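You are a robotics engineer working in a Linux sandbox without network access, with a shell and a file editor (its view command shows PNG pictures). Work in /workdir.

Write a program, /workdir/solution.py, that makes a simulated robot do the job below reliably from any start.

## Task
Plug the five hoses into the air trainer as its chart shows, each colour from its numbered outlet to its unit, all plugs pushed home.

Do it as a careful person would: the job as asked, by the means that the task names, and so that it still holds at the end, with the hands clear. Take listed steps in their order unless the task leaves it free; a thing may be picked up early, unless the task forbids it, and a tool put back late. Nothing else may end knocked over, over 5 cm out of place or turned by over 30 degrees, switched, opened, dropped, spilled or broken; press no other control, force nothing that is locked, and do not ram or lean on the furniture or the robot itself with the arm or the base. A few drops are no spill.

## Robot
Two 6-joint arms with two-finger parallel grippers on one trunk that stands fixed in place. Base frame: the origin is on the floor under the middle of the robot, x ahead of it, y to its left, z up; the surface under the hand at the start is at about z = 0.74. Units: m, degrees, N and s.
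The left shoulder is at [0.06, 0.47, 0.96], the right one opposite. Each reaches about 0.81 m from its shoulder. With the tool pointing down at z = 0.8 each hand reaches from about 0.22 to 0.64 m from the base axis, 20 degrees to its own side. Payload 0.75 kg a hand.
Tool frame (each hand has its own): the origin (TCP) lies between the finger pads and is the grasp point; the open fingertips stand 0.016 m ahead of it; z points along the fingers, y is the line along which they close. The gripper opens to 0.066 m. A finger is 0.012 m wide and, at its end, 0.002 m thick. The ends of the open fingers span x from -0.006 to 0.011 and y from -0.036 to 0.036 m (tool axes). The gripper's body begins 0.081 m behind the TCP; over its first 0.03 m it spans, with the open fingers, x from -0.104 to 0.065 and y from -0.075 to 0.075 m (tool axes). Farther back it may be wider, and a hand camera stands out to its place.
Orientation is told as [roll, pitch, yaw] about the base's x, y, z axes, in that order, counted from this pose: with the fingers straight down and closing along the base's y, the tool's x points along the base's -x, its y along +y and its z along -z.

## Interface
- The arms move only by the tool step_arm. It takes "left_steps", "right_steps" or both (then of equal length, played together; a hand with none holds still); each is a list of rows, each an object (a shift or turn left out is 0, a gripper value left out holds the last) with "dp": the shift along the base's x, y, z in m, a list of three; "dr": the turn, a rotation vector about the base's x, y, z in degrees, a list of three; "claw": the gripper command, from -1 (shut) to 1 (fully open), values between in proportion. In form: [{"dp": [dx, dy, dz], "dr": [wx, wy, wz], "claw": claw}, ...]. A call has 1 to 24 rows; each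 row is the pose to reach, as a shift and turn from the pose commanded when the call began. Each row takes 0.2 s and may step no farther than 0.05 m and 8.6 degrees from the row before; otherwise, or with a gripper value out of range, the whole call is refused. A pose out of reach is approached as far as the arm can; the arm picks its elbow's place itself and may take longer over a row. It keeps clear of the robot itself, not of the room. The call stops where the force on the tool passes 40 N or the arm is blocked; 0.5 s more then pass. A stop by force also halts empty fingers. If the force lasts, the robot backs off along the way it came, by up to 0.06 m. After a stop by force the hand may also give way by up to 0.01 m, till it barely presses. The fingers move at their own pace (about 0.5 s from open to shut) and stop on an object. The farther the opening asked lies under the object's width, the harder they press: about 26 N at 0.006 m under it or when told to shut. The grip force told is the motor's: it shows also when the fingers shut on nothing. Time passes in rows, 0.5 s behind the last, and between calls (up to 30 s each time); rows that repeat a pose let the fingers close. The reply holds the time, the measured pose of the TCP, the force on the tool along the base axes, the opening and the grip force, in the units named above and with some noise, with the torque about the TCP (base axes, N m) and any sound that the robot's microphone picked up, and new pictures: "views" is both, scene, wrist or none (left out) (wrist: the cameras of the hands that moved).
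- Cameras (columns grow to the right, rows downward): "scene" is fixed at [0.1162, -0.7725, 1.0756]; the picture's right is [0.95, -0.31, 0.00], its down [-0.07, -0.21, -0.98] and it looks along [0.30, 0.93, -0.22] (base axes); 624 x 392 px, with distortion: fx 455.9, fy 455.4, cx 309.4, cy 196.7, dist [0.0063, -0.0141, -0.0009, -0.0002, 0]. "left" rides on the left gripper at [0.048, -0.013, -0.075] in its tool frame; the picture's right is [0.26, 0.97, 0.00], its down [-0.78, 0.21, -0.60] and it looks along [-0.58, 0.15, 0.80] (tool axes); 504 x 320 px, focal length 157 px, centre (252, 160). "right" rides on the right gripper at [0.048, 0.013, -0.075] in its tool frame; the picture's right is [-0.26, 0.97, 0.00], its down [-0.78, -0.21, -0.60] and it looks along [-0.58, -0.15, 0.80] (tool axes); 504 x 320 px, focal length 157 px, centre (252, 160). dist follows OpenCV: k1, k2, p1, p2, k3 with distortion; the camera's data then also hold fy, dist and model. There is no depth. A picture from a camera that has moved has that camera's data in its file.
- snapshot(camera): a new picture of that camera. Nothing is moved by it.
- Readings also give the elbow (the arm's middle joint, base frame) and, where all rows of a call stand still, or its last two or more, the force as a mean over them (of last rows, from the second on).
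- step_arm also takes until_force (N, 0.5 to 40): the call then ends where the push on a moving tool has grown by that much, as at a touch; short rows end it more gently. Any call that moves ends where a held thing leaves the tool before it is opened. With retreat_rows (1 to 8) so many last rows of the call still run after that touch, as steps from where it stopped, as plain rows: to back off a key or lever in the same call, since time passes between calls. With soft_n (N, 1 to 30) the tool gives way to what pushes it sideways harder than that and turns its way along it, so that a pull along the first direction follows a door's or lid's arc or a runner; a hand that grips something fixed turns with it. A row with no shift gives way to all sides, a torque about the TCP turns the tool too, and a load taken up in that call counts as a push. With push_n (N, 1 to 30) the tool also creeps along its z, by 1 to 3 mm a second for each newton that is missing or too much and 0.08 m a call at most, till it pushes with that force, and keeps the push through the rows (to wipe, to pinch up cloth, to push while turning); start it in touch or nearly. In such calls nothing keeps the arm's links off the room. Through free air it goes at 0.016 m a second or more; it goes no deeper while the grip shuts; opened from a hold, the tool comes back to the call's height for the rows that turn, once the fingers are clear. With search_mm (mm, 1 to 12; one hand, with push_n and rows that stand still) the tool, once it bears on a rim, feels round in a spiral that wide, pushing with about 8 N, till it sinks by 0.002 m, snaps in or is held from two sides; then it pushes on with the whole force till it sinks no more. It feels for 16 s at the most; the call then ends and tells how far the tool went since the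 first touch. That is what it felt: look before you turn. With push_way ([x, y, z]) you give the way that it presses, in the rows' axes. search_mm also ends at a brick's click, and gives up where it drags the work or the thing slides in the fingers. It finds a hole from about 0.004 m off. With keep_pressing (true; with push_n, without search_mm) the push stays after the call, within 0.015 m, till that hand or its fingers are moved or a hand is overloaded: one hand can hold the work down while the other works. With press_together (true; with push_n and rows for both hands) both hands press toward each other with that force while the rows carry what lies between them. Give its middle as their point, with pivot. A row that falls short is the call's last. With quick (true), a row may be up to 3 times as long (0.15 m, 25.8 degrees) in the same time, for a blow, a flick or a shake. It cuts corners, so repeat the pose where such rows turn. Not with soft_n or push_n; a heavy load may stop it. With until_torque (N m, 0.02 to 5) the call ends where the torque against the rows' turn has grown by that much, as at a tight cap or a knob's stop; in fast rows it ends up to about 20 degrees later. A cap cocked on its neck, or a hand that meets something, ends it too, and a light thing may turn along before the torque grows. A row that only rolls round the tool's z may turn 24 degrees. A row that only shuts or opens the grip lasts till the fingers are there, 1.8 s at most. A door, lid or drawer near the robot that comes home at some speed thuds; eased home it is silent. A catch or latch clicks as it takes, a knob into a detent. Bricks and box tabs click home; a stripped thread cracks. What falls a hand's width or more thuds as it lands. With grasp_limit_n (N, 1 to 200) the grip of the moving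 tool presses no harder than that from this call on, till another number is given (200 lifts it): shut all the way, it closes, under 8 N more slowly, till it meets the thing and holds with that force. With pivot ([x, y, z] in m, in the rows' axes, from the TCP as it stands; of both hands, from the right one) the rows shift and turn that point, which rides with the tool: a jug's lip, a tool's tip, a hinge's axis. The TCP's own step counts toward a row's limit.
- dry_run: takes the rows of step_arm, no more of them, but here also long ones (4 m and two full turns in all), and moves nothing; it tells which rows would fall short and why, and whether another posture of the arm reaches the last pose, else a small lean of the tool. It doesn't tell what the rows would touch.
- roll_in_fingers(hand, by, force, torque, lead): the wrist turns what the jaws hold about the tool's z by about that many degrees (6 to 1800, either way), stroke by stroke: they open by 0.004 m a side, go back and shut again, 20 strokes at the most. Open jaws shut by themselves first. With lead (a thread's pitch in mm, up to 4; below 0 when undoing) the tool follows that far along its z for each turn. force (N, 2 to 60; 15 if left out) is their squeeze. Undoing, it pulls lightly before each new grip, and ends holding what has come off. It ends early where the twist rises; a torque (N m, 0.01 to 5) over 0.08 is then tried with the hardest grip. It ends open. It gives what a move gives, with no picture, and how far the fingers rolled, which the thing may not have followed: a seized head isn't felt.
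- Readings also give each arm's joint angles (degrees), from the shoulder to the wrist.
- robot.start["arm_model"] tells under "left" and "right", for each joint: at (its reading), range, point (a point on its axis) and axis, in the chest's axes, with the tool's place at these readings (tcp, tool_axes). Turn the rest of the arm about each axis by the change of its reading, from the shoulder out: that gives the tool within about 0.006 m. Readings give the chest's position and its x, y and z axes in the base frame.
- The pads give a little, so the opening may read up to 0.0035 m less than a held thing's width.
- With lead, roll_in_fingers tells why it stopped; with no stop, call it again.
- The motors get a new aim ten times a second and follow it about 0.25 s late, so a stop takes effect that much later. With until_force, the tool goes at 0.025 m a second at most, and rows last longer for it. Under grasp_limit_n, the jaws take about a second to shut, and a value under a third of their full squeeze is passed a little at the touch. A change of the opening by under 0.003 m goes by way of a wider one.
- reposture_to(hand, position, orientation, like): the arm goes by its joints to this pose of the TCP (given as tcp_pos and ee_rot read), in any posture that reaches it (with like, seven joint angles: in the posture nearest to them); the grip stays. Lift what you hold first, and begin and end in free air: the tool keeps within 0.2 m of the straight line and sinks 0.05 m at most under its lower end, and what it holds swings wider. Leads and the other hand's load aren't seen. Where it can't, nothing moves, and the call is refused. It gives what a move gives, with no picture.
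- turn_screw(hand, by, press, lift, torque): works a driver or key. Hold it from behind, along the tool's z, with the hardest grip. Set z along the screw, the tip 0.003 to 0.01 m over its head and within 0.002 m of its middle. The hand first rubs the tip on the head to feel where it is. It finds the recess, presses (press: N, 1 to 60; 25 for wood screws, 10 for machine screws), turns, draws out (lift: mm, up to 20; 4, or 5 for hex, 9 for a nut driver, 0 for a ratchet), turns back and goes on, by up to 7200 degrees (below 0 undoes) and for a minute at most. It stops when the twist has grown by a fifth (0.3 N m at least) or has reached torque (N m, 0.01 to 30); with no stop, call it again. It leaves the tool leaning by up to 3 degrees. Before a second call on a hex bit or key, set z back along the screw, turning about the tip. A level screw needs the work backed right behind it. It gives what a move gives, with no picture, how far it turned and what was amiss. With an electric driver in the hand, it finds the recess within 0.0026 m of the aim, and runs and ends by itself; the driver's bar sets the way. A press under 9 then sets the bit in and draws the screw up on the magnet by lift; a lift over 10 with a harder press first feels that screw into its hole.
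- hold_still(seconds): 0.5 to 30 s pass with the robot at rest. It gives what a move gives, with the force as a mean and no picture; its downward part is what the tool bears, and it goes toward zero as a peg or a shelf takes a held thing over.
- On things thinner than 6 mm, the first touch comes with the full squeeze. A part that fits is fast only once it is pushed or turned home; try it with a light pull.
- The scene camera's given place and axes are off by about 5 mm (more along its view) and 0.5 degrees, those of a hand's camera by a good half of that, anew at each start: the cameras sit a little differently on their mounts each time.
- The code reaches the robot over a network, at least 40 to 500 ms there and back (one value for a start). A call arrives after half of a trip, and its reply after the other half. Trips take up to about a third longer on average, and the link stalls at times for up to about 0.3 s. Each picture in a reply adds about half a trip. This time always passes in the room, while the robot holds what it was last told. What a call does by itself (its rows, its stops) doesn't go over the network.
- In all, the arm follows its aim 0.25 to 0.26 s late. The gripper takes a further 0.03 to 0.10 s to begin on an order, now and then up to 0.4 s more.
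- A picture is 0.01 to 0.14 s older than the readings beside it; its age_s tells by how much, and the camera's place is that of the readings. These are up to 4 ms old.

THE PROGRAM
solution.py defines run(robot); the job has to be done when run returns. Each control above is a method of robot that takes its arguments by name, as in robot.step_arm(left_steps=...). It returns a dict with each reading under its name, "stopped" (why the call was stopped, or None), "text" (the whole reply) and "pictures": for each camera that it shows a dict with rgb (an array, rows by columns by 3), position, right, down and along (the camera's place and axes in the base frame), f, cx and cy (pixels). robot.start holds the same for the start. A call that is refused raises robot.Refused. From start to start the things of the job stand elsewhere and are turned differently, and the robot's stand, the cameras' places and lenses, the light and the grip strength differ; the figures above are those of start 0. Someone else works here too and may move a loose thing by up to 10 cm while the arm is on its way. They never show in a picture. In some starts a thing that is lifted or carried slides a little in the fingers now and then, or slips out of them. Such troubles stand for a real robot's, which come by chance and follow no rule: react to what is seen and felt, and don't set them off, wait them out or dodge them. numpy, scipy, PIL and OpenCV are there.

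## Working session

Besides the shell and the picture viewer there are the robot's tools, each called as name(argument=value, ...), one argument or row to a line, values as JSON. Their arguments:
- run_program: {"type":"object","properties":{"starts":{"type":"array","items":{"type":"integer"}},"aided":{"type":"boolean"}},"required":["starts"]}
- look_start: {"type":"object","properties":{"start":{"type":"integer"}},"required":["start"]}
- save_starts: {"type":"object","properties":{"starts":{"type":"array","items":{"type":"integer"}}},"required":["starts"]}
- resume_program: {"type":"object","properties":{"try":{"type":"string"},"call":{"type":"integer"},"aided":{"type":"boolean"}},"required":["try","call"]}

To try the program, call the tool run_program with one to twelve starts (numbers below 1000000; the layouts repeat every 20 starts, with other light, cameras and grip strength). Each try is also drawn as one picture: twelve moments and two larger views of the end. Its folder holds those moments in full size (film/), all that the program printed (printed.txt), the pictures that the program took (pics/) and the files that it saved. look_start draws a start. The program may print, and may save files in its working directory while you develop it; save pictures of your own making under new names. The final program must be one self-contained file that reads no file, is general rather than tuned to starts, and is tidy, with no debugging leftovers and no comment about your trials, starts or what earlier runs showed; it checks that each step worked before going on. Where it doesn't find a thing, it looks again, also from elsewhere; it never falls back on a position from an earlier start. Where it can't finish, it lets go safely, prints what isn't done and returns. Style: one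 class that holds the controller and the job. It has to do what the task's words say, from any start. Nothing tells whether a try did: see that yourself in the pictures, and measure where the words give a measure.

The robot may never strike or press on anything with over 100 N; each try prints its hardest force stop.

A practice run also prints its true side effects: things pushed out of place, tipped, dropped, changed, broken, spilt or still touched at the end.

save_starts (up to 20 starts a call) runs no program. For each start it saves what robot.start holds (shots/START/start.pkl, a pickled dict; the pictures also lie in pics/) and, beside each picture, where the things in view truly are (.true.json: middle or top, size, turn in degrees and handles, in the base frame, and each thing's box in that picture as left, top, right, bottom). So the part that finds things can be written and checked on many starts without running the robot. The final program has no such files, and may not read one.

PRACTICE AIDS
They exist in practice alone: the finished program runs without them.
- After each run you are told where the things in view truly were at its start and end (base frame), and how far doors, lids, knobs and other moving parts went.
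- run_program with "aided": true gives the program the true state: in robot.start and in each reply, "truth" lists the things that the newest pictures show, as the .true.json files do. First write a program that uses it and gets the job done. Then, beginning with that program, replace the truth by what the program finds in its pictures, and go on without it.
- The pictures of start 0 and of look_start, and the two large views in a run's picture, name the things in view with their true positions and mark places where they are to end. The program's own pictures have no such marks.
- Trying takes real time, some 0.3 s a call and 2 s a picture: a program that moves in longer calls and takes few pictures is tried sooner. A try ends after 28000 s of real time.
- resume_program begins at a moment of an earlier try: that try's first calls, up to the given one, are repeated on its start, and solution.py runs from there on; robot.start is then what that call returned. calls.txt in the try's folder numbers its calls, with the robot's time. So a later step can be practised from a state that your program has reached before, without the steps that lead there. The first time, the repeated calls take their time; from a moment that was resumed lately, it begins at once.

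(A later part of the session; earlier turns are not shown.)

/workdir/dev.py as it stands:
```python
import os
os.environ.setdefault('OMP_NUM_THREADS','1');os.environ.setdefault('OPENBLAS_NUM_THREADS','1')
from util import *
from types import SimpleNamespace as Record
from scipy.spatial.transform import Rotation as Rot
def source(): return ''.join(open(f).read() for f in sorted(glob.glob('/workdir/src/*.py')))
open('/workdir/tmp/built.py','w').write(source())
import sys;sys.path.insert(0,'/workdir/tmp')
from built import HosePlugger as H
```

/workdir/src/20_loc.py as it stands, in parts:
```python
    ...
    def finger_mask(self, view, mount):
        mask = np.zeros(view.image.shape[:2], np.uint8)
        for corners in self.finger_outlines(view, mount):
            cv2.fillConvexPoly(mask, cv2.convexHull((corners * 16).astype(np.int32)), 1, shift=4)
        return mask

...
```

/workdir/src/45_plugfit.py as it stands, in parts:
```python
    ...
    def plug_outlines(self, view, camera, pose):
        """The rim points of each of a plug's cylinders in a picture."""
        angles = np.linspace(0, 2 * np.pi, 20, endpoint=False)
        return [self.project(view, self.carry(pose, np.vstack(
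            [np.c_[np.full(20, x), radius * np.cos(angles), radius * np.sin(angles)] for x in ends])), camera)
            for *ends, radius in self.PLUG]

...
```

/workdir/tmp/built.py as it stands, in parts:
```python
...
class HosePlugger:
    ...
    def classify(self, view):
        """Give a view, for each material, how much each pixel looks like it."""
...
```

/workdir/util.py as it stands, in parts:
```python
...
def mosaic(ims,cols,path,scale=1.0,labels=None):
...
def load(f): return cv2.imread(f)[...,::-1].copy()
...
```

run_program(
  starts=[0,3],
  aided=true,
)

```text
start 0: the program ran to its end; ended at 551 s after 364 calls; force stops 1, the hardest at 41 N; side effects: none; picture: runs/016_start0/film.png
truly, at the start (base frame, m): green trainer hose middle [0.365, 0.045, 0.744]; green hose plug middle [0.411, 0.148, 0.747], turned -59.0 degrees; green hose plug middle [0.438, 0.102, 0.747], turned -59.0 degrees; yellow trainer hose middle [0.297, -0.129, 0.744]; yellow hose plug middle [0.373, -0.046, 0.747], turned -78.0 degrees; yellow hose plug middle [0.385, -0.098, 0.747], turned -78.0 degrees; red trainer hose middle [0.33, 0.221, 0.744]; red hose plug middle [0.398, 0.311, 0.747], turned -72.0 degrees; red hose plug middle [0.414, 0.26, 0.747], turned -72.0 degrees; blue trainer hose middle [0.347, -0.023, 0.746]; blue hose plug middle [0.444, 0.02, 0.747], turned -77.0 degrees; blue hose plug middle [0.456, -0.034, 0.747], turned -78.0 degrees; black trainer hose middle [0.343, -0.271, 0.744]; black hose plug middle [0.444, -0.22, 0.747], turned -98.0 degrees; black hose plug middle [0.436, -0.273, 0.747], turned -98.0 degrees; caddy end piece middle [0.435, 0.413, 0.83], turned -90.0 degrees
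truly, at the end (base frame, m): green trainer hose middle [0.405, 0.127, 0.776]; green hose plug middle [0.49, 0.249, 0.788], turned -88.0 degrees; green hose plug middle [0.49, 0.02, 0.788], turned -93.0 degrees; yellow trainer hose middle [0.397, -0.123, 0.773]; yellow hose plug middle [0.489, -0.017, 0.787], turned -89.0 degrees; yellow hose plug middle [0.49, -0.204, 0.788], turned -92.0 degrees; red trainer hose middle [0.391, 0.01, 0.783]; red hose plug middle [0.49, 0.1, 0.788], turned -90.0 degrees; red hose plug middle [0.488, -0.052, 0.788], turned -93.0 degrees; blue trainer hose middle [0.374, 0.117, 0.79]; blue hose plug middle [0.49, 0.175, 0.788], turned -90.0 degrees; blue hose plug middle [0.427, -0.002, 0.755], turned -134.0 degrees; black trainer hose middle [0.396, -0.221, 0.769]; black hose plug middle [0.49, -0.125, 0.788], turned -89.0 degrees; black hose plug middle [0.489, -0.284, 0.788], turned -92.0 degrees; caddy end piece middle [0.435, 0.413, 0.83], turned -90.0 degrees
plugged 9 troubles 1 real 770 cpu 25

start 3: the program ran to its end; ended at 642 s after 424 calls; force stops 0; side effects: none; picture: runs/016_start3/film.png
truly, at the start (base frame, m): green trainer hose middle [0.361, 0.018, 0.749]; green hose plug middle [0.428, 0.105, 0.747], turned -59.0 degrees; green hose plug middle [0.456, 0.059, 0.747], turned -59.0 degrees; yellow trainer hose middle [0.342, -0.205, 0.744]; yellow hose plug middle [0.424, -0.126, 0.747], turned -81.0 degrees; yellow hose plug middle [0.432, -0.179, 0.747], turned -81.0 degrees; red trainer hose middle [0.311, 0.164, 0.744]; red hose plug middle [0.41, 0.219, 0.747], turned -96.0 degrees; red hose plug middle [0.404, 0.165, 0.747], turned -96.0 degrees; blue trainer hose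 middle [0.317, -0.03, 0.744]; blue hose plug middle [0.427, -0.008, 0.747], turned -114.0 degrees; blue hose plug middle [0.406, -0.057, 0.747], turned -114.0 degrees; black trainer hose middle [0.363, -0.362, 0.744]; black hose plug middle [0.432, -0.272, 0.747], turned -73.0 degrees; black hose plug middle [0.448, -0.324, 0.747], turned -73.0 degrees; caddy end piece middle [0.485, 0.363, 0.83], turned -90.0 degrees
truly, at the end (base frame, m): green trainer hose middle [0.428, 0.091, 0.758]; green hose plug middle [0.54, 0.125, 0.788], turned -90.0 degrees; green hose plug middle [0.52, 0.04, 0.748], turned -110.0 degrees; yellow trainer hose middle [0.45, -0.174, 0.766]; yellow hose plug middle [0.54, -0.067, 0.788], turned -89.0 degrees; yellow hose plug middle [0.54, -0.254, 0.788], turned -92.0 degrees; red trainer hose middle [0.413, -0.113, 0.759]; red hose plug middle [0.38, 0.019, 0.748], turned -23.0 degrees; red hose plug middle [0.54, -0.103, 0.788], turned -90.0 degrees; blue trainer hose middle [0.438, -0.009, 0.757]; blue hose plug middle [0.54, 0.05, 0.788], turned -90.0 degrees; blue hose plug middle [0.529, -0.051, 0.748], turned -123.0 degrees; black trainer hose middle [0.421, -0.33, 0.774]; black hose plug middle [0.441, -0.202, 0.75], turned -44.0 degrees; black hose plug middle [0.54, -0.335, 0.788], turned -91.0 degrees; caddy end piece middle [0.485, 0.363, 0.83], turned -90.0 degrees
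Traceback (most recent call last):
  File "solution.py", line 1133, in run
    hold = self.pick_up(grip)
  File "solution.py", line 1024, in pick_up
    self.move(arm, self.nudged(pose, [0, 0, 0.012] - 0.012 * lying[:3, 0]), pace=0.01)
    ~~~~~~~~~^^^^^^^^^^^^^^^^^^^^^^^^^^^^^^^^^^^^^^^^^^^^^^^^^^^^^^^^^^^^^^^^^^^^^^^^^
  File "solution.py", line 529, in move
    raise RuntimeError(f"the {arm.name} hand can't reach its goal")
RuntimeError: the left hand can't reach its goal

During handling of the above exception, another exception occurred:

Traceback (most recent call last):
  File "solution.py", line 1188, in run
    s.run()
    ~~~~~^^
  File "solution.py", line 1138, in run
    self.recover(grip.arm)
    ~~~~~~~~~~~~^^^^^^^^^^
  File "solution.py", line 1114, in recover
    self.let_go(arm)
    ~~~~~~~~~~~^^^^^
  File "solution.py", line 1104, in let_go
    self.move(arm, pose, pace=0.008)
    ~~~~~~~~~^^^^^^^^^^^^^^^^^^^^^^^
  File "solution.py", line 529, in move
    raise RuntimeError(f"the {arm.name} hand can't reach its goal")
RuntimeError: the left hand can't reach its goal

plugged 6 troubles 3 real 853 cpu 33
```

```bash
cd /workdir; head -70 runs/016_start0/dev.txt
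```

```text
24 chart [1 3 0 2 4] [-0.64 -0.48  0.29 -1.08  1.12 -0.06 -0.29  0.68  0.14 -0.1 ] [0 3 2 1 4] [0.72 0.49 0.08 0.01 0.42] [ 0.23  0.2   0.06 -0.01  0.22]
28 survey {} 9
28   red 5 (-85.5 312.6 7.5 h21 p0) score 0.87 left 26 0 5 cost 0.4 clutter 2.7 drawback 4.2 rank 5.9
28   red 2 (-101.8 363.6 7.5 h11 p0) score 0.51 left 33 8 2 cost 0.3 clutter 3.3 drawback 10.0 rank 12.7
28   green 0 (-88.5 202.2 7.5 h31 p0) score 0.94 left 33 0 0 cost 0.2 clutter 0.7 drawback 1.8 rank 2.3
28   green 3 (-61.1 155.6 7.5 h33 p0) score 0.76 left 26 0 3 cost 0.0 clutter 1.4 drawback 0.0 rank 1.2
28   blue 1 (-44.5 20.0 7.5 h18 p0) score 0.46 left 33 -16 1 cost 1.2 clutter 1.1 drawback 6.0 rank 7.8
28   yellow 4 (-128.0 7.0 7.5 h10 p0) score 0.93 right 26 0 4 cost 0.0 clutter 3.7 drawback 1.8 rank 3.8
28   yellow 8 (-115.5 -45.9 7.5 h16 p0) score 0.77 right 33 0 8 cost 0.2 clutter 0.6 drawback 1.9 rank 2.7
28   black 9 (-63.1 -220.7 7.5 h-11 p0) score 0.75 right 33 0 9 cost 0.2 clutter 0.4 drawback 0.0 rank 0.8
28   black 7 (-54.4 -167.7 7.5 h-10 p0) score 0.69 right 26 0 7 cost 0.0 clutter 1.4 drawback 0.4 rank 1.7
28 TAKE black 9 9 right
32 again (-64.6 -219.6 7.5 h-12 p0) 0.94 (-65.1 -220.1 6.2 h-8 p1) true(-66.0 -219.7 7.0 h-8 p0)
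36   at clutter 2.3 0 0.03 [-0.34  0.79 -0.14]
43 hold (-36.8 -232.2 48.4 h-0 p0) (-36.4 -232.3 48.1 h-0 p-0) true(-37.0 -232.0 48.0 h0 p0) like 0.17
47   aimed -8 [-1.71  0.36  0.15]
48     push 1 [   1.59 -232.45   48.59] [-2.33 -1.71  0.42] False 
49     push 3 [   2.41 -232.09   48.07] [-5.27 -1.71  0.33] False 
50     push 5 [   4.26 -232.1    47.5 ] [-4.45 -0.41 -0.99] False 
51     push 7 [   6.12 -232.22   47.96] [-5.74 -1.1  -2.18] False 
52     push 9 [   8.26 -232.28   47.86] [-7.03  0.32 -2.68] False 
53     push 11 [   9.71 -232.13   47.67] [-10.86  -1.26  -1.37] False 
54     push 13 [  12.04 -232.15   47.6 ] [-12.78  -1.13  -1.02] False 
55     push 15 [  13.97 -232.3    47.65] [-12.13  -0.95  -4.37] True 
64 survey {9: 'black'} 8
64   red 5 (-86.0 312.7 7.5 h19 p0) score 0.90 left 26 0 5 cost 0.4 clutter 7.2 drawback 4.2 rank 8.1
64   red 2 (-101.9 363.5 7.5 h6 p0) score 0.51 left 33 8 2 cost 0.3 clutter 4.6 drawback 10.0 rank 13.3
64   green 0 (-89.6 200.7 7.5 h30 p0) score 0.69 left 33 0 0 cost 0.2 clutter 1.5 drawback 1.7 rank 3.2
64   green 3 (-60.6 155.2 7.5 h32 p0) score 0.88 left 26 0 3 cost 0.0 clutter 3.4 drawback 0.0 rank 2.0
64   blue 1 (-45.5 19.6 7.5 h15 p0) score 0.51 left 33 -16 1 cost 0.8 clutter 3.9 drawback 6.0 rank 9.1
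64   yellow 4 (-128.8 6.3 7.5 h15 p0) score 0.90 right 26 0 4 cost 0.0 clutter 3.1 drawback 1.8 rank 3.6
64   yellow 8 (-116.0 -46.0 7.5 h17 p0) score 0.83 right 33 0 8 cost 0.3 clutter 3.2 drawback 2.0 rank 4.0
64   black 7 (-52.9 -149.9 7.5 h26 p0) score 0.55 right 26 -16 7 cost 0.3 clutter 3.2 drawback 0.0 rank 1.9
64 TAKE black 7 7 right
68 again (-54.3 -149.1 7.5 h18 p0) 0.89 (-55.5 -150.2 6.6 h21 p1) true(-55.9 -149.7 8.0 h21 p0)
73   at clutter 2.5 0 0.021 [-1.04  1.47  1.42]
80 hold (-37.1 -72.1 48.1 h-0 p0) (-35.3 -72.2 48.2 h2 p-1) true(-33.0 -71.1 48.0 h1 p0) like 0.25
83   aimed 0 [-0.99  0.17  0.25]
84     push 1 [  0.12 -71.67  47.83] [-4.39 -2.94  1.65] False 
85     push 3 [  0.55 -71.53  48.2 ] [-2.41  0.6   0.87] False 
86     push 5 [  2.37 -71.35  48.49] [-2.99  1.11 -0.27] False 
87     push 7 [  5.47 -71.42  48.32] [-5.95 -0.62  0.01] False 
88     push 9 [  7.63 -71.34  48.17] [-11.32  -3.8    2.18] False 
89     push 11 [  8.56 -71.49  48.13] [-14.49  -4.56   2.74] False 
90     push 13 [ 11.96 -71.57  48.27] [-13.26  -2.77   0.89] True 
99 survey {9: 'black', 7: 'black'} 7
99   red 5 (-86.0 312.6 7.5 h19 p0) score 0.86 left 26 0 5 cost 0.4 clutter 8.0 drawback 4.2 rank 8.5
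99   red 2 (-102.7 362.4 7.5 h16 p0) score 0.46 left 33 0 2 cost 0.3 clutter 4.1 drawback 10.0 rank 13.2
99   green 0 (-89.6 200.6 7.5 h33 p0) score 0.67 left 33 0 0 cost 0.2 clutter 1.8 drawback 1.7 rank 3.3
99   green 3 (-60.6 155.9 7.5 h33 p0) score 0.86 left 26 0 3 cost 0.0 clutter 3.4 drawback 0.0 rank 2.0
99   blue 1 (-45.1 20.1 7.5 h13 p0) score 0.49 left 33 -16 1 cost 0.8 clutter 3.0 drawback 6.0 rank 8.7
99   yellow 4 (-128.1 6.8 7.5 h14 p0) score 0.93 right 26 0 4 cost 0.0 clutter 3.8 drawback 1.8 rank 3.9
99   yellow 8 (-116.4 -45.8 7.5 h17 p0) score 0.79 right 33 -8 8 cost 0.3 clutter 2.1 drawback 0.0 rank 1.5
99 TAKE yellow 8 8 right
103 again (-115.5 -44.7 7.5 h14 p0) 0.97 (-117.2 -45.6 7.5 h13 p-2) true(-116.9 -45.5 7.1 h12 p0)
107   at clutter 1.8 0 0.03 [-0.34  0.4   0.88]
114 hold (-37.0 -151.8 47.7 h-0 p-0) (-35.5 -151.9 48.2 h0 p-2) true(-36.0 -152.0 48.1 h0 p1) like 0.23
117   aimed 0 [-2.12  0.65 -0.01]
118     push 1 [   1.37 -151.89   47.78] [-2.62 -1.98  0.65] False 
119     push 3 [   2.22 -151.96   47.42] [-4.82 -1.41  0.49] False 
120     push 5 [   4.18 -151.9    47.13] [-5.71 -1.29 -1.3 ] False 
121     push 7 [   7.02 -151.92   47.04] [-6.   -0.36 -1.56] False 
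122     push 9 [   9.32 -152.08   46.96] [-10.45  -0.9    0.5 ] False 
123     push 11 [  10.34 -152.08   46.98] [-14.37  -2.97   1.67] False 
124     push 13 [  12.21 -152.14   47.09] [-13.71  -1.57   1.38] False 
125     push 15 [  14.25 -152.26   47.22] [-15.56  -1.32  -0.07] True 
134 survey {9: 'black', 7: 'black', 8: 'yellow'} 6
134   red 5 (-85.7 312.2 7.5 h20 p0) score 0.87 left 26 0 5 cost 0.4 clutter 4.6 drawback 4.2 rank 6.8
134   red 2 (-102.2 363.3 7.5 h11 p0) score 0.53 left 33 8 2 cost 0.3 clutter 3.6 drawback 10.0 rank 12.8
134   green 3 (-61.3 154.9 7.5 h33 p0) score 0.91 left 26 0 3 cost 0.0 clutter 3.2 drawback 0.0 rank 1.8
```

```bash
cd /workdir; cat >> dev.py <<'EOF'
class Run:
    def __init__(r,name):
        r.dir=glob.glob('/workdir/runs/'+name)[0];r.log,r.notes,r.views=pickle.load(open(r.dir+'/log.pkl','rb'))
        r.s=H.__new__(H);r.s.random=np.random.default_rng(0);r.s.plugged={};r.s.log=lambda *a,**k:None
    def view(r,i):
        s=r.s;d=r.views[i];o=r.log[i][2];v=Record(**d,index=i,image=o['pictures'][d['hand']]['rgb'].astype('f4'),truth=o.get('truth',[]),arm=Record(name=d['hand'],mount=d['mount']))
        free=1-s.finger_mask(v,v.mount)
        v.unhidden,v.clear=(cv2.erode(free,np.ones((k,k)),borderValue=0).astype('f4') for k in (3,7));s.classify(v);return v
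    def draw(r,i,poses=(),box=None,S=1):
        v=r.view(i);x0,y0,w,h=box or (0,0,504,320)
        c=cv2.resize(cv2.getRectSubPix(v.image,(w,h),(x0+(w-1)/2,y0+(h-1)/2)).astype('u1'),None,fx=S,fy=S,interpolation=cv2.INTER_CUBIC)
        for T in poses:
            for ol in r.s.plug_outlines(v,v.camera,T)[1:]:
                q=np.clip((ol-[x0,y0]+0.5)*S-0.5,-9999,9999);cv2.polylines(c,[cv2.convexHull((q*16).astype(np.int32))],True,(255,0,255),1,cv2.LINE_AA,4)
        return np.ascontiguousarray(c[::-1,::-1])
EOF
cat > pic.py <<'EOF'
"pic.py run cols scale idx...   (idx may be 's' for all surveys, 'sN' for the Nth survey)"
from dev import *
r=Run(sys.argv[1]);N={n[1]:n[2] for n in r.notes};S=[n[1] for n in r.notes if n[0]=='survey'];I=[]
for a in sys.argv[4:]: I+= S if a=='s' else [S[2*int(a[1:])],S[2*int(a[1:])+1]] if a[0]=='s' else [i for i in r.views if int(a.split(':')[0])<=i<=int(a.split(':')[-1])]
mosaic([r.draw(i,N.get(i,()),S=float(sys.argv[3])) for i in I],int(sys.argv[2]),'tmp/m.png',1,I)
EOF
python pic.py 016_start0 3 1 0:24 s0 s5 s-1
```

```text
(no output)
```

View /workdir/tmp/m.png

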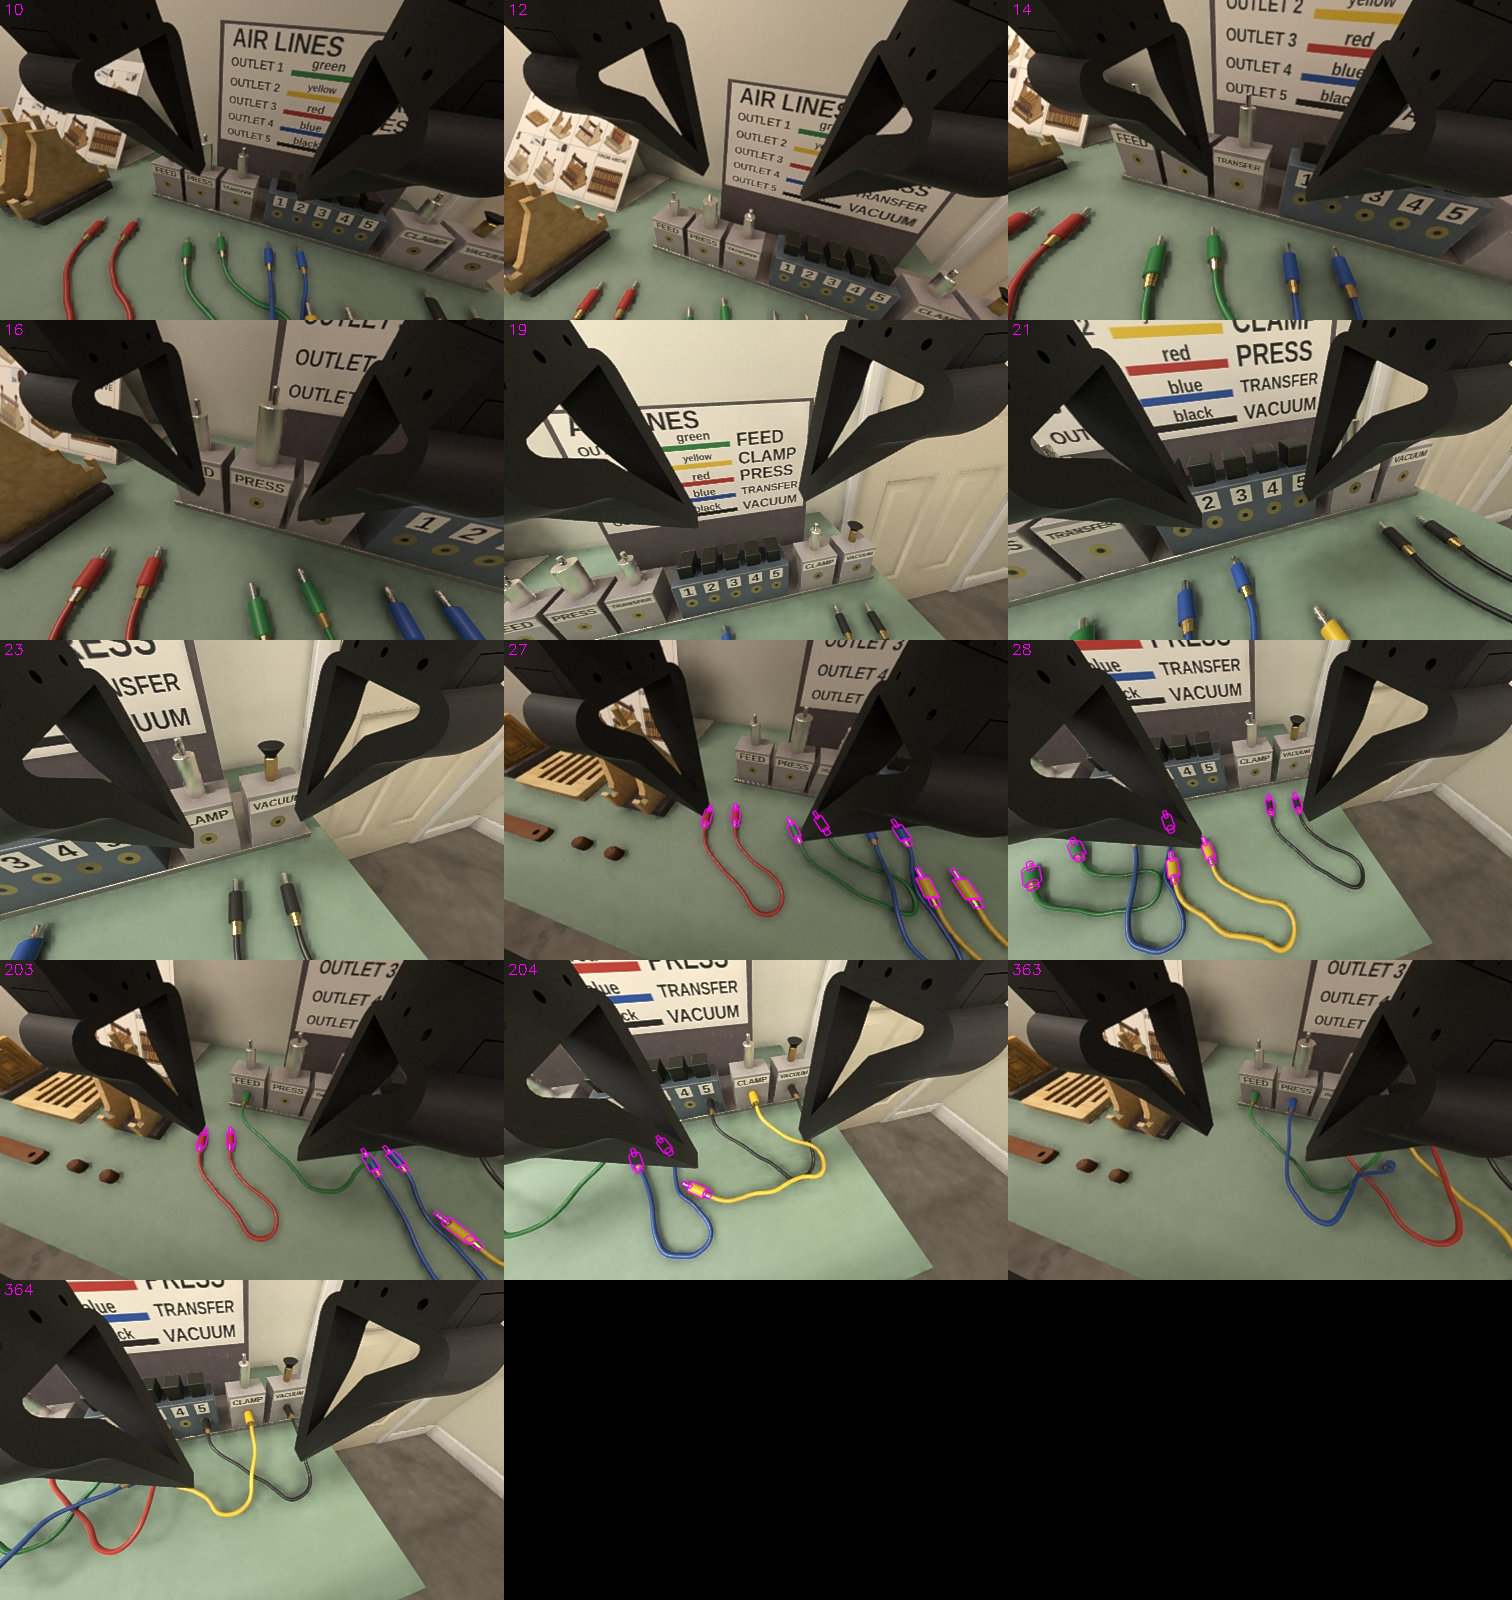

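```bash
cd /workdir; grep -v -E "^[0-9]+   (red|green|blue|yellow|black)|push .*False $" runs/016_start0/dev.txt | tail -n +22 | cut -c1-170| grep -v survey; echo;  grep -v -E "^[0-9]+   (red|green|blue|yellow|black)|push .*False $" runs/016_start3/dev.txt | cut -c1-170 | grep -v survey | head -100
```

```text
125     push 15 [  14.25 -152.26   47.22] [-15.56  -1.32  -0.07] True 
134 TAKE green 3 3 left
138 again (-62.7 154.9 7.5 h31 p0) 0.76 (-63.8 152.3 8.4 h34 p-3) true(-63.7 153.9 7.1 h31 p0)
142   at clutter 1.7 0 0.03 [ 0.43  1.17 -0.95]
149 hold (-38.3 71.3 48.8 h0 p-0) (-37.8 71.6 48.9 h-0 p1) true(-37.0 71.0 49.0 h1 p2) like 0.17
156   aimed -8 [-2.4   1.37 -0.47]
163     push 13 [12.74 72.06 47.69] [-13.18   2.29  -1.14] True 
172 TAKE green 0 0 left
176 again (-111.9 173.6 7.5 h44 p0) 0.97 (-113.4 170.6 7.5 h47 p-0) true(-113.4 171.5 8.0 h47 p0)
180   at clutter 1.5 0 0.03 [-0.79 -0.2  -0.71]
187 hold (-38.2 301.7 47.6 h-0 p0) (-38.0 301.8 47.5 h-1 p0) true(-38.0 302.0 47.0 h-1 p0) like 0.18
189   aimed 0 [-2.14  0.5  -0.02]
195     push 11 [ 12.66 302.69  47.9 ] [-12.29   1.1    1.12] True 
204 TAKE yellow 4 4 right
208 again (-138.9 -33.4 7.5 h56 p0) 0.91 (-139.6 -33.0 6.6 h57 p-1) true(-140.1 -33.7 8.0 h54 p0)
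211   at clutter 3.2 0 0.025 [ 0.27 -1.    0.34]
218 hold (-35.0 37.9 49.6 h0 p1) (-34.8 38.1 49.4 h-1 p-0) true(-35.0 38.0 50.0 h0 p1) like 0.44
221   aimed 8 [-2.01  0.02 -0.44]
228     push 13 [13.8  35.24 47.49] [-13.48  -2.95  -0.19] True 
237 TAKE red 5 5 left
241 again (-85.7 313.0 7.5 h17 p0) 0.97 (-87.1 312.2 6.7 h19 p1) true(-87.9 312.4 7.0 h18 p0)
245   at clutter 2.5 0 0.03 [-0.27 -0.29 -0.32]
252 hold (-36.7 -0.0 47.4 h0 p0) (-37.0 0.1 47.4 h-1 p1) true(-37.0 0.1 48.0 h-1 p0) like 0.18
254   aimed -24 [-1.86  0.12  0.27]
262     push 15 [13.85  0.03 48.3 ] [-17.43   4.02   0.45] True 
271 TAKE red 2 2 left
275 again (-136.7 108.7 7.5 h62 p0) 0.84 (-138.0 106.9 7.6 h63 p-2) true(-138.9 107.2 8.1 h57 p0)
279   at clutter 2.0 0 0.021 [-1.53 -0.19  0.76]
286 hold (-38.3 154.1 48.0 h0 p-0) (-37.4 154.3 48.3 h-1 p2) true(-37.0 154.0 47.9 h-1 p2) like 0.15
293   aimed 0 [-2.86  0.46 -0.4 ]
301     push 15 [ 13.57 152.81  48.05] [-13.52   0.61  -0.78] True 
310 TAKE blue 6 6 right
314 again (-43.6 21.8 7.5 h31 p0) 0.50 (-47.8 19.1 8.7 h33 p1) true(-47.7 19.9 8.0 h28 p0)
320 TROUBLE the right hand was stopped: stopped in row 5 (right hand): the force on the tool passed its limit at 41 N (the readings are from after the stop); the commande
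327 TAKE blue 1 1 left
331 again (-64.6 65.6 7.5 h26 p0) 0.95 (-66.1 63.7 7.1 h27 p2) true(-66.8 64.1 7.9 h25 p2)
338   at clutter 2.3 0 0.03 [-2.09 -1.3   0.72]
345 hold (-38.2 227.0 47.1 h-0 p-0) (-37.5 227.1 47.2 h-1 p0) true(-37.0 227.0 47.0 h-1 p0) like 0.20
347   aimed 0 [-2.04  0.62  0.19]
355     push 15 [ 14.24 228.3   47.78] [-14.6    0.68   1.03] True 

24 chart [1 3 0 2 4] [-0.63 -0.46  0.29 -0.99  1.11 -0.03 -0.25  0.66  0.2  -0.04] [0 2 1 3 4] [0.11 0.08 0.83 0.22 0.65] [0.06 0.07 0.11 0.02 0.31]
38 chart [1 3 0 2 4] [-0.61 -0.47  0.29 -0.92  1.06 -0.04 -0.21  0.65  0.19 -0.07] [0 3 2 1 4] [0.9  0.38 0.14 0.13 0.19] [ 0.28  0.21 -0.    0.1   0.09]
52 chart [1 3 0 2 4] [-0.65 -0.47  0.29 -1.01  1.11 -0.04 -0.25  0.66  0.21 -0.05] [1 3 0 2 4] [0.07 0.39 0.11 0.09 0.61] [-0.01  0.25  0.04  0.09  0.35]
56 TAKE green 1 1 left
60 again (-121.5 208.5 7.5 h31 p0) 0.87 (-124.0 205.9 8.5 h35 p-4) true(-123.6 206.9 7.1 h31 p0)
63   at clutter 0.8 0 0.03 [-0.29  0.18  1.34]
70 hold (-38.1 228.0 48.2 h-0 p0) (-36.9 228.2 48.3 h-1 p2) true(-37.0 228.0 47.9 h-1 p2) like 0.19
75   aimed 0 [-2.29  0.26 -0.4 ]
82     push 13 [ 14.69 228.22  47.48] [-19.32   5.3    2.26] True 
91 TAKE blue 2 2 left
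95 again (-122.2 95.5 7.5 h-23 p0) 0.98 (-123.9 95.6 6.7 h-23 p1) true(-124.8 95.8 8.0 h-23 p0)
99   at clutter 0.9 0 0.03 [-1.27  0.41 -0.11]
106 hold (-38.0 153.0 48.2 h-0 p0) (-37.2 153.3 48.3 h0 p0) true(-38.0 153.0 48.0 h0 p0) like 0.17
113   aimed 0 [-2.6  -0.29  0.11]
120     push 13 [ 15.07 153.9   47.97] [-16.56   3.77   0.81] True 
129 TAKE yellow 4 4 right
133 again (-126.6 -22.4 7.5 h5 p0) 0.94 (-127.6 -23.4 6.8 h9 p-1) true(-128.0 -23.3 7.0 h9 p0)
136   at clutter 1.2 0 0.03 [-0.63 -0.32 -0.01]
143 hold (-38.3 35.1 48.1 h-0 p-0) (-37.4 35.0 48.0 h0 p-0) true(-38.0 35.0 48.0 h-1 p0) like 0.21
146   aimed 8 [-1.9   0.56 -0.24]
153     push 13 [14.77 36.3  47.12] [-16.22  -3.03  -0.83] True 
162 TAKE yellow 8 8 right
166 again (-34.8 -70.4 7.5 h-38 p0) 0.94 (-36.5 -68.3 7.9 h-38 p-1) true(-36.6 -68.8 8.0 h-37 p0)
170   at clutter 1.6 0 0.021 [-0.31  2.66  1.98]
177 hold (-38.2 -151.7 48.4 h0 p-0) (-37.3 -151.5 48.4 h1 p-4) true(-36.0 -151.0 47.2 h1 p-1) like 0.22
183   aimed 0 [-1.43 -0.13 -0.03]
191     push 15 [  11.34 -152.03   47.63] [-14.14  -0.99  -0.36] True 
200 TAKE black 7 7 right
204 again (-118.1 -168.6 7.5 h15 p0) 0.94 (-120.1 -169.9 7.0 h18 p-0) true(-119.9 -169.6 7.0 h17 p0)
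208   at clutter 2.7 0 0.03 [0.13 2.41 1.63]
215 hold (-37.5 -72.5 48.2 h0 p0) (-38.7 -71.9 47.6 h1 p3) true(-34.0 -73.0 41.9 h0 p2) like 0.29
222   aimed 0 [-3.6   2.68 -0.95]
225     push 5 [ 19.45 -93.87  53.03] [-9.8  -0.94  0.38] False stopped in row 4 (right hand): the held thing left the tool; the commanded pose is now the measured one
240 TROUBLE the black plug has left the fingers
247 TAKE black 9 9 right
251 again (-61.5 -200.6 7.5 h-54 p0) 0.93 (-63.6 -198.8 6.2 h-51 p1) true(-64.3 -198.5 8.0 h-51 p0)
258   at clutter 2.3 0 0.021 [-1.16  1.82  2.09]
265 hold (-37.0 -231.8 48.8 h0 p0) (-36.7 -231.8 48.3 h0 p-0) true(-36.0 -232.0 48.0 h-1 p0) like 0.17
269   aimed -8 [-1.78 -0.21 -0.06]
276     push 13 [  13.76 -231.71   48.24] [-12.96  -1.58  -0.07] True 
285 TAKE black 7 7 right
290 not located
290 TROUBLE the black plug isn't where it was seen
298 TAKE red 5 None left
302 again (-145.7 268.9 7.5 h-8 p0) 0.96 (-148.0 268.4 6.9 h-5 p-0) true(-148.0 268.2 7.0 h-6 p0)
305   at clutter 1.9 0 0.03 [-1.13  2.14 -0.79]
308 lay (-180.0 30.9 7.5 h-29 p0) 0
317 TAKE red 5 5 right
321 again (-179.6 37.1 7.5 h-27 p0) 0.94 (-181.1 36.2 7.2 h-27 p-0) true(-180.8 35.9 7.0 h-26 p0)
324   at clutter 1.4 0 0.03 [0.13 2.25 0.09]
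331 hold (-38.2 0.0 47.2 h0 p0) (-38.4 0.1 46.7 h-0 p1) true(-39.0 0.0 47.0 h1 p0) like 0.22
338   aimed 0 [-1.32  1.48  0.54]
347     push 17 [14.83  0.23 47.39] [-19.81  -2.26   0.9 ] True 
356 TAKE red 0 None right
360 again (-185.7 112.4 7.5 h65 p0) 0.96 (-187.8 109.6 8.3 h66 p-2) true(-187.8 110.2 8.1 h66 p3)
363   at clutter 3.5 0 0.021 [1.22 2.35 4.38]
366 lay (-200.0 120.9 7.5 h21 p0) 0
375 TAKE red 0 None right
379 again (-177.1 110.4 7.5 h70 p0) 0.96 (-178.6 108.6 7.2 h74 p0) true(-178.5 109.1 8.0 h72 p0)
382   at clutter 2.7 0 0.021 [2.16 0.76 4.65]
385 lay (-180.0 120.9 7.5 h21 p0) 0
394 TAKE red 0 None right
398 again (-169.1 119.5 7.5 h65 p0) 0.97 (-170.5 118.4 6.8 h66 p2) true(-170.8 119.2 7.9 h66 p1)
401   at clutter 1.6 0 0.03 [ 0.28 -0.1   0.32]
404 lay (-180.0 120.9 7.5 h21 p0) 0
413 TAKE red 0 0 left
417 again (-167.3 122.5 7.5 h63 p0) 0.97 (-168.7 120.9 6.7 h67 p2) true(-169.8 121.2 7.9 h65 p1)
422   at clutter 2.0 0 0.03 [-6.19 -4.05  2.35]
423 TROUBLE the left hand can't reach its goal
Traceback (most recent call last):
  File "solution.py", line 1133, in run
    hold = self.pick_up(grip)
  File "solution.py", line 1024, in pick_up
    self.move(arm, self.nudged(pose, [0, 0, 0.012] - 0.012 * lying[:3, 0]), pace=0.01)
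    ~~~~~~~~~^^^^^^^^^^^^^^^^^^^^^^^^^^^^^^^^^^^^^^^^^^^^^^^^^^^^^^^^^^^^^^^^^^^^^^^^^
  File "solution.py", line 529, in move
    raise RuntimeError(f"the {arm.name} hand can't reach its goal")
RuntimeError: the left hand can't reach its goal

During handling of the above exception, another exception occurred:

Traceback (most recent call last):
  File "solution.py", line 1188, in run
    s.run()
    ~~~~~^^
  File "solution.py", line 1138, in run
    self.recover(grip.arm)
    ~~~~~~~~~~~~^^^^^^^^^^
  File "solution.py", line 1114, in recover
    self.let_go(arm)
    ~~~~~~~~~~~^^^^^
  File "solution.py", line 1104, in let_go
    self.move(arm, pose, pace=0.008)
    ~~~~~~~~~^^^^^^^^^^^^^^^^^^^^^^^
  File "solution.py", line 529, in move
    raise RuntimeError(f"the {arm.name} hand can't reach its goal")
RuntimeError: the left hand can't reach its goal
```

```bash
cd /workdir && ls && wc -l src/*.py devwrap.py && cat build.sh
```

```text
__pycache__
ba.py
base.py
build.sh
col.py
col2.py
det1.py
dev.py
devwrap.py
edit.py
err.py
exp1.py
exp2.py
fing.py
fing2.py
fr.py
kin.py
loc1.py
o2.py
ortho.py
pic.py
pics
pl1.py
reach.py
runs
sfm.py
shots
showheld.py
solution.py
src
start0
stiff.py
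tmp
util.py
   80 src/00_head.py
  123 src/10_geom.py
  151 src/20_loc.py
   96 src/25_gp.py
  100 src/30_move.py
  108 src/35_start.py
   65 src/40_see.py
   53 src/45_plugfit.py
  180 src/50_plan.py
  186 src/60_job.py
   51 devwrap.py
 1193 total
#!/bin/sh
cd /workdir; cat src/*.py devwrap.py > solution.py; python -m py_compile solution.py
```

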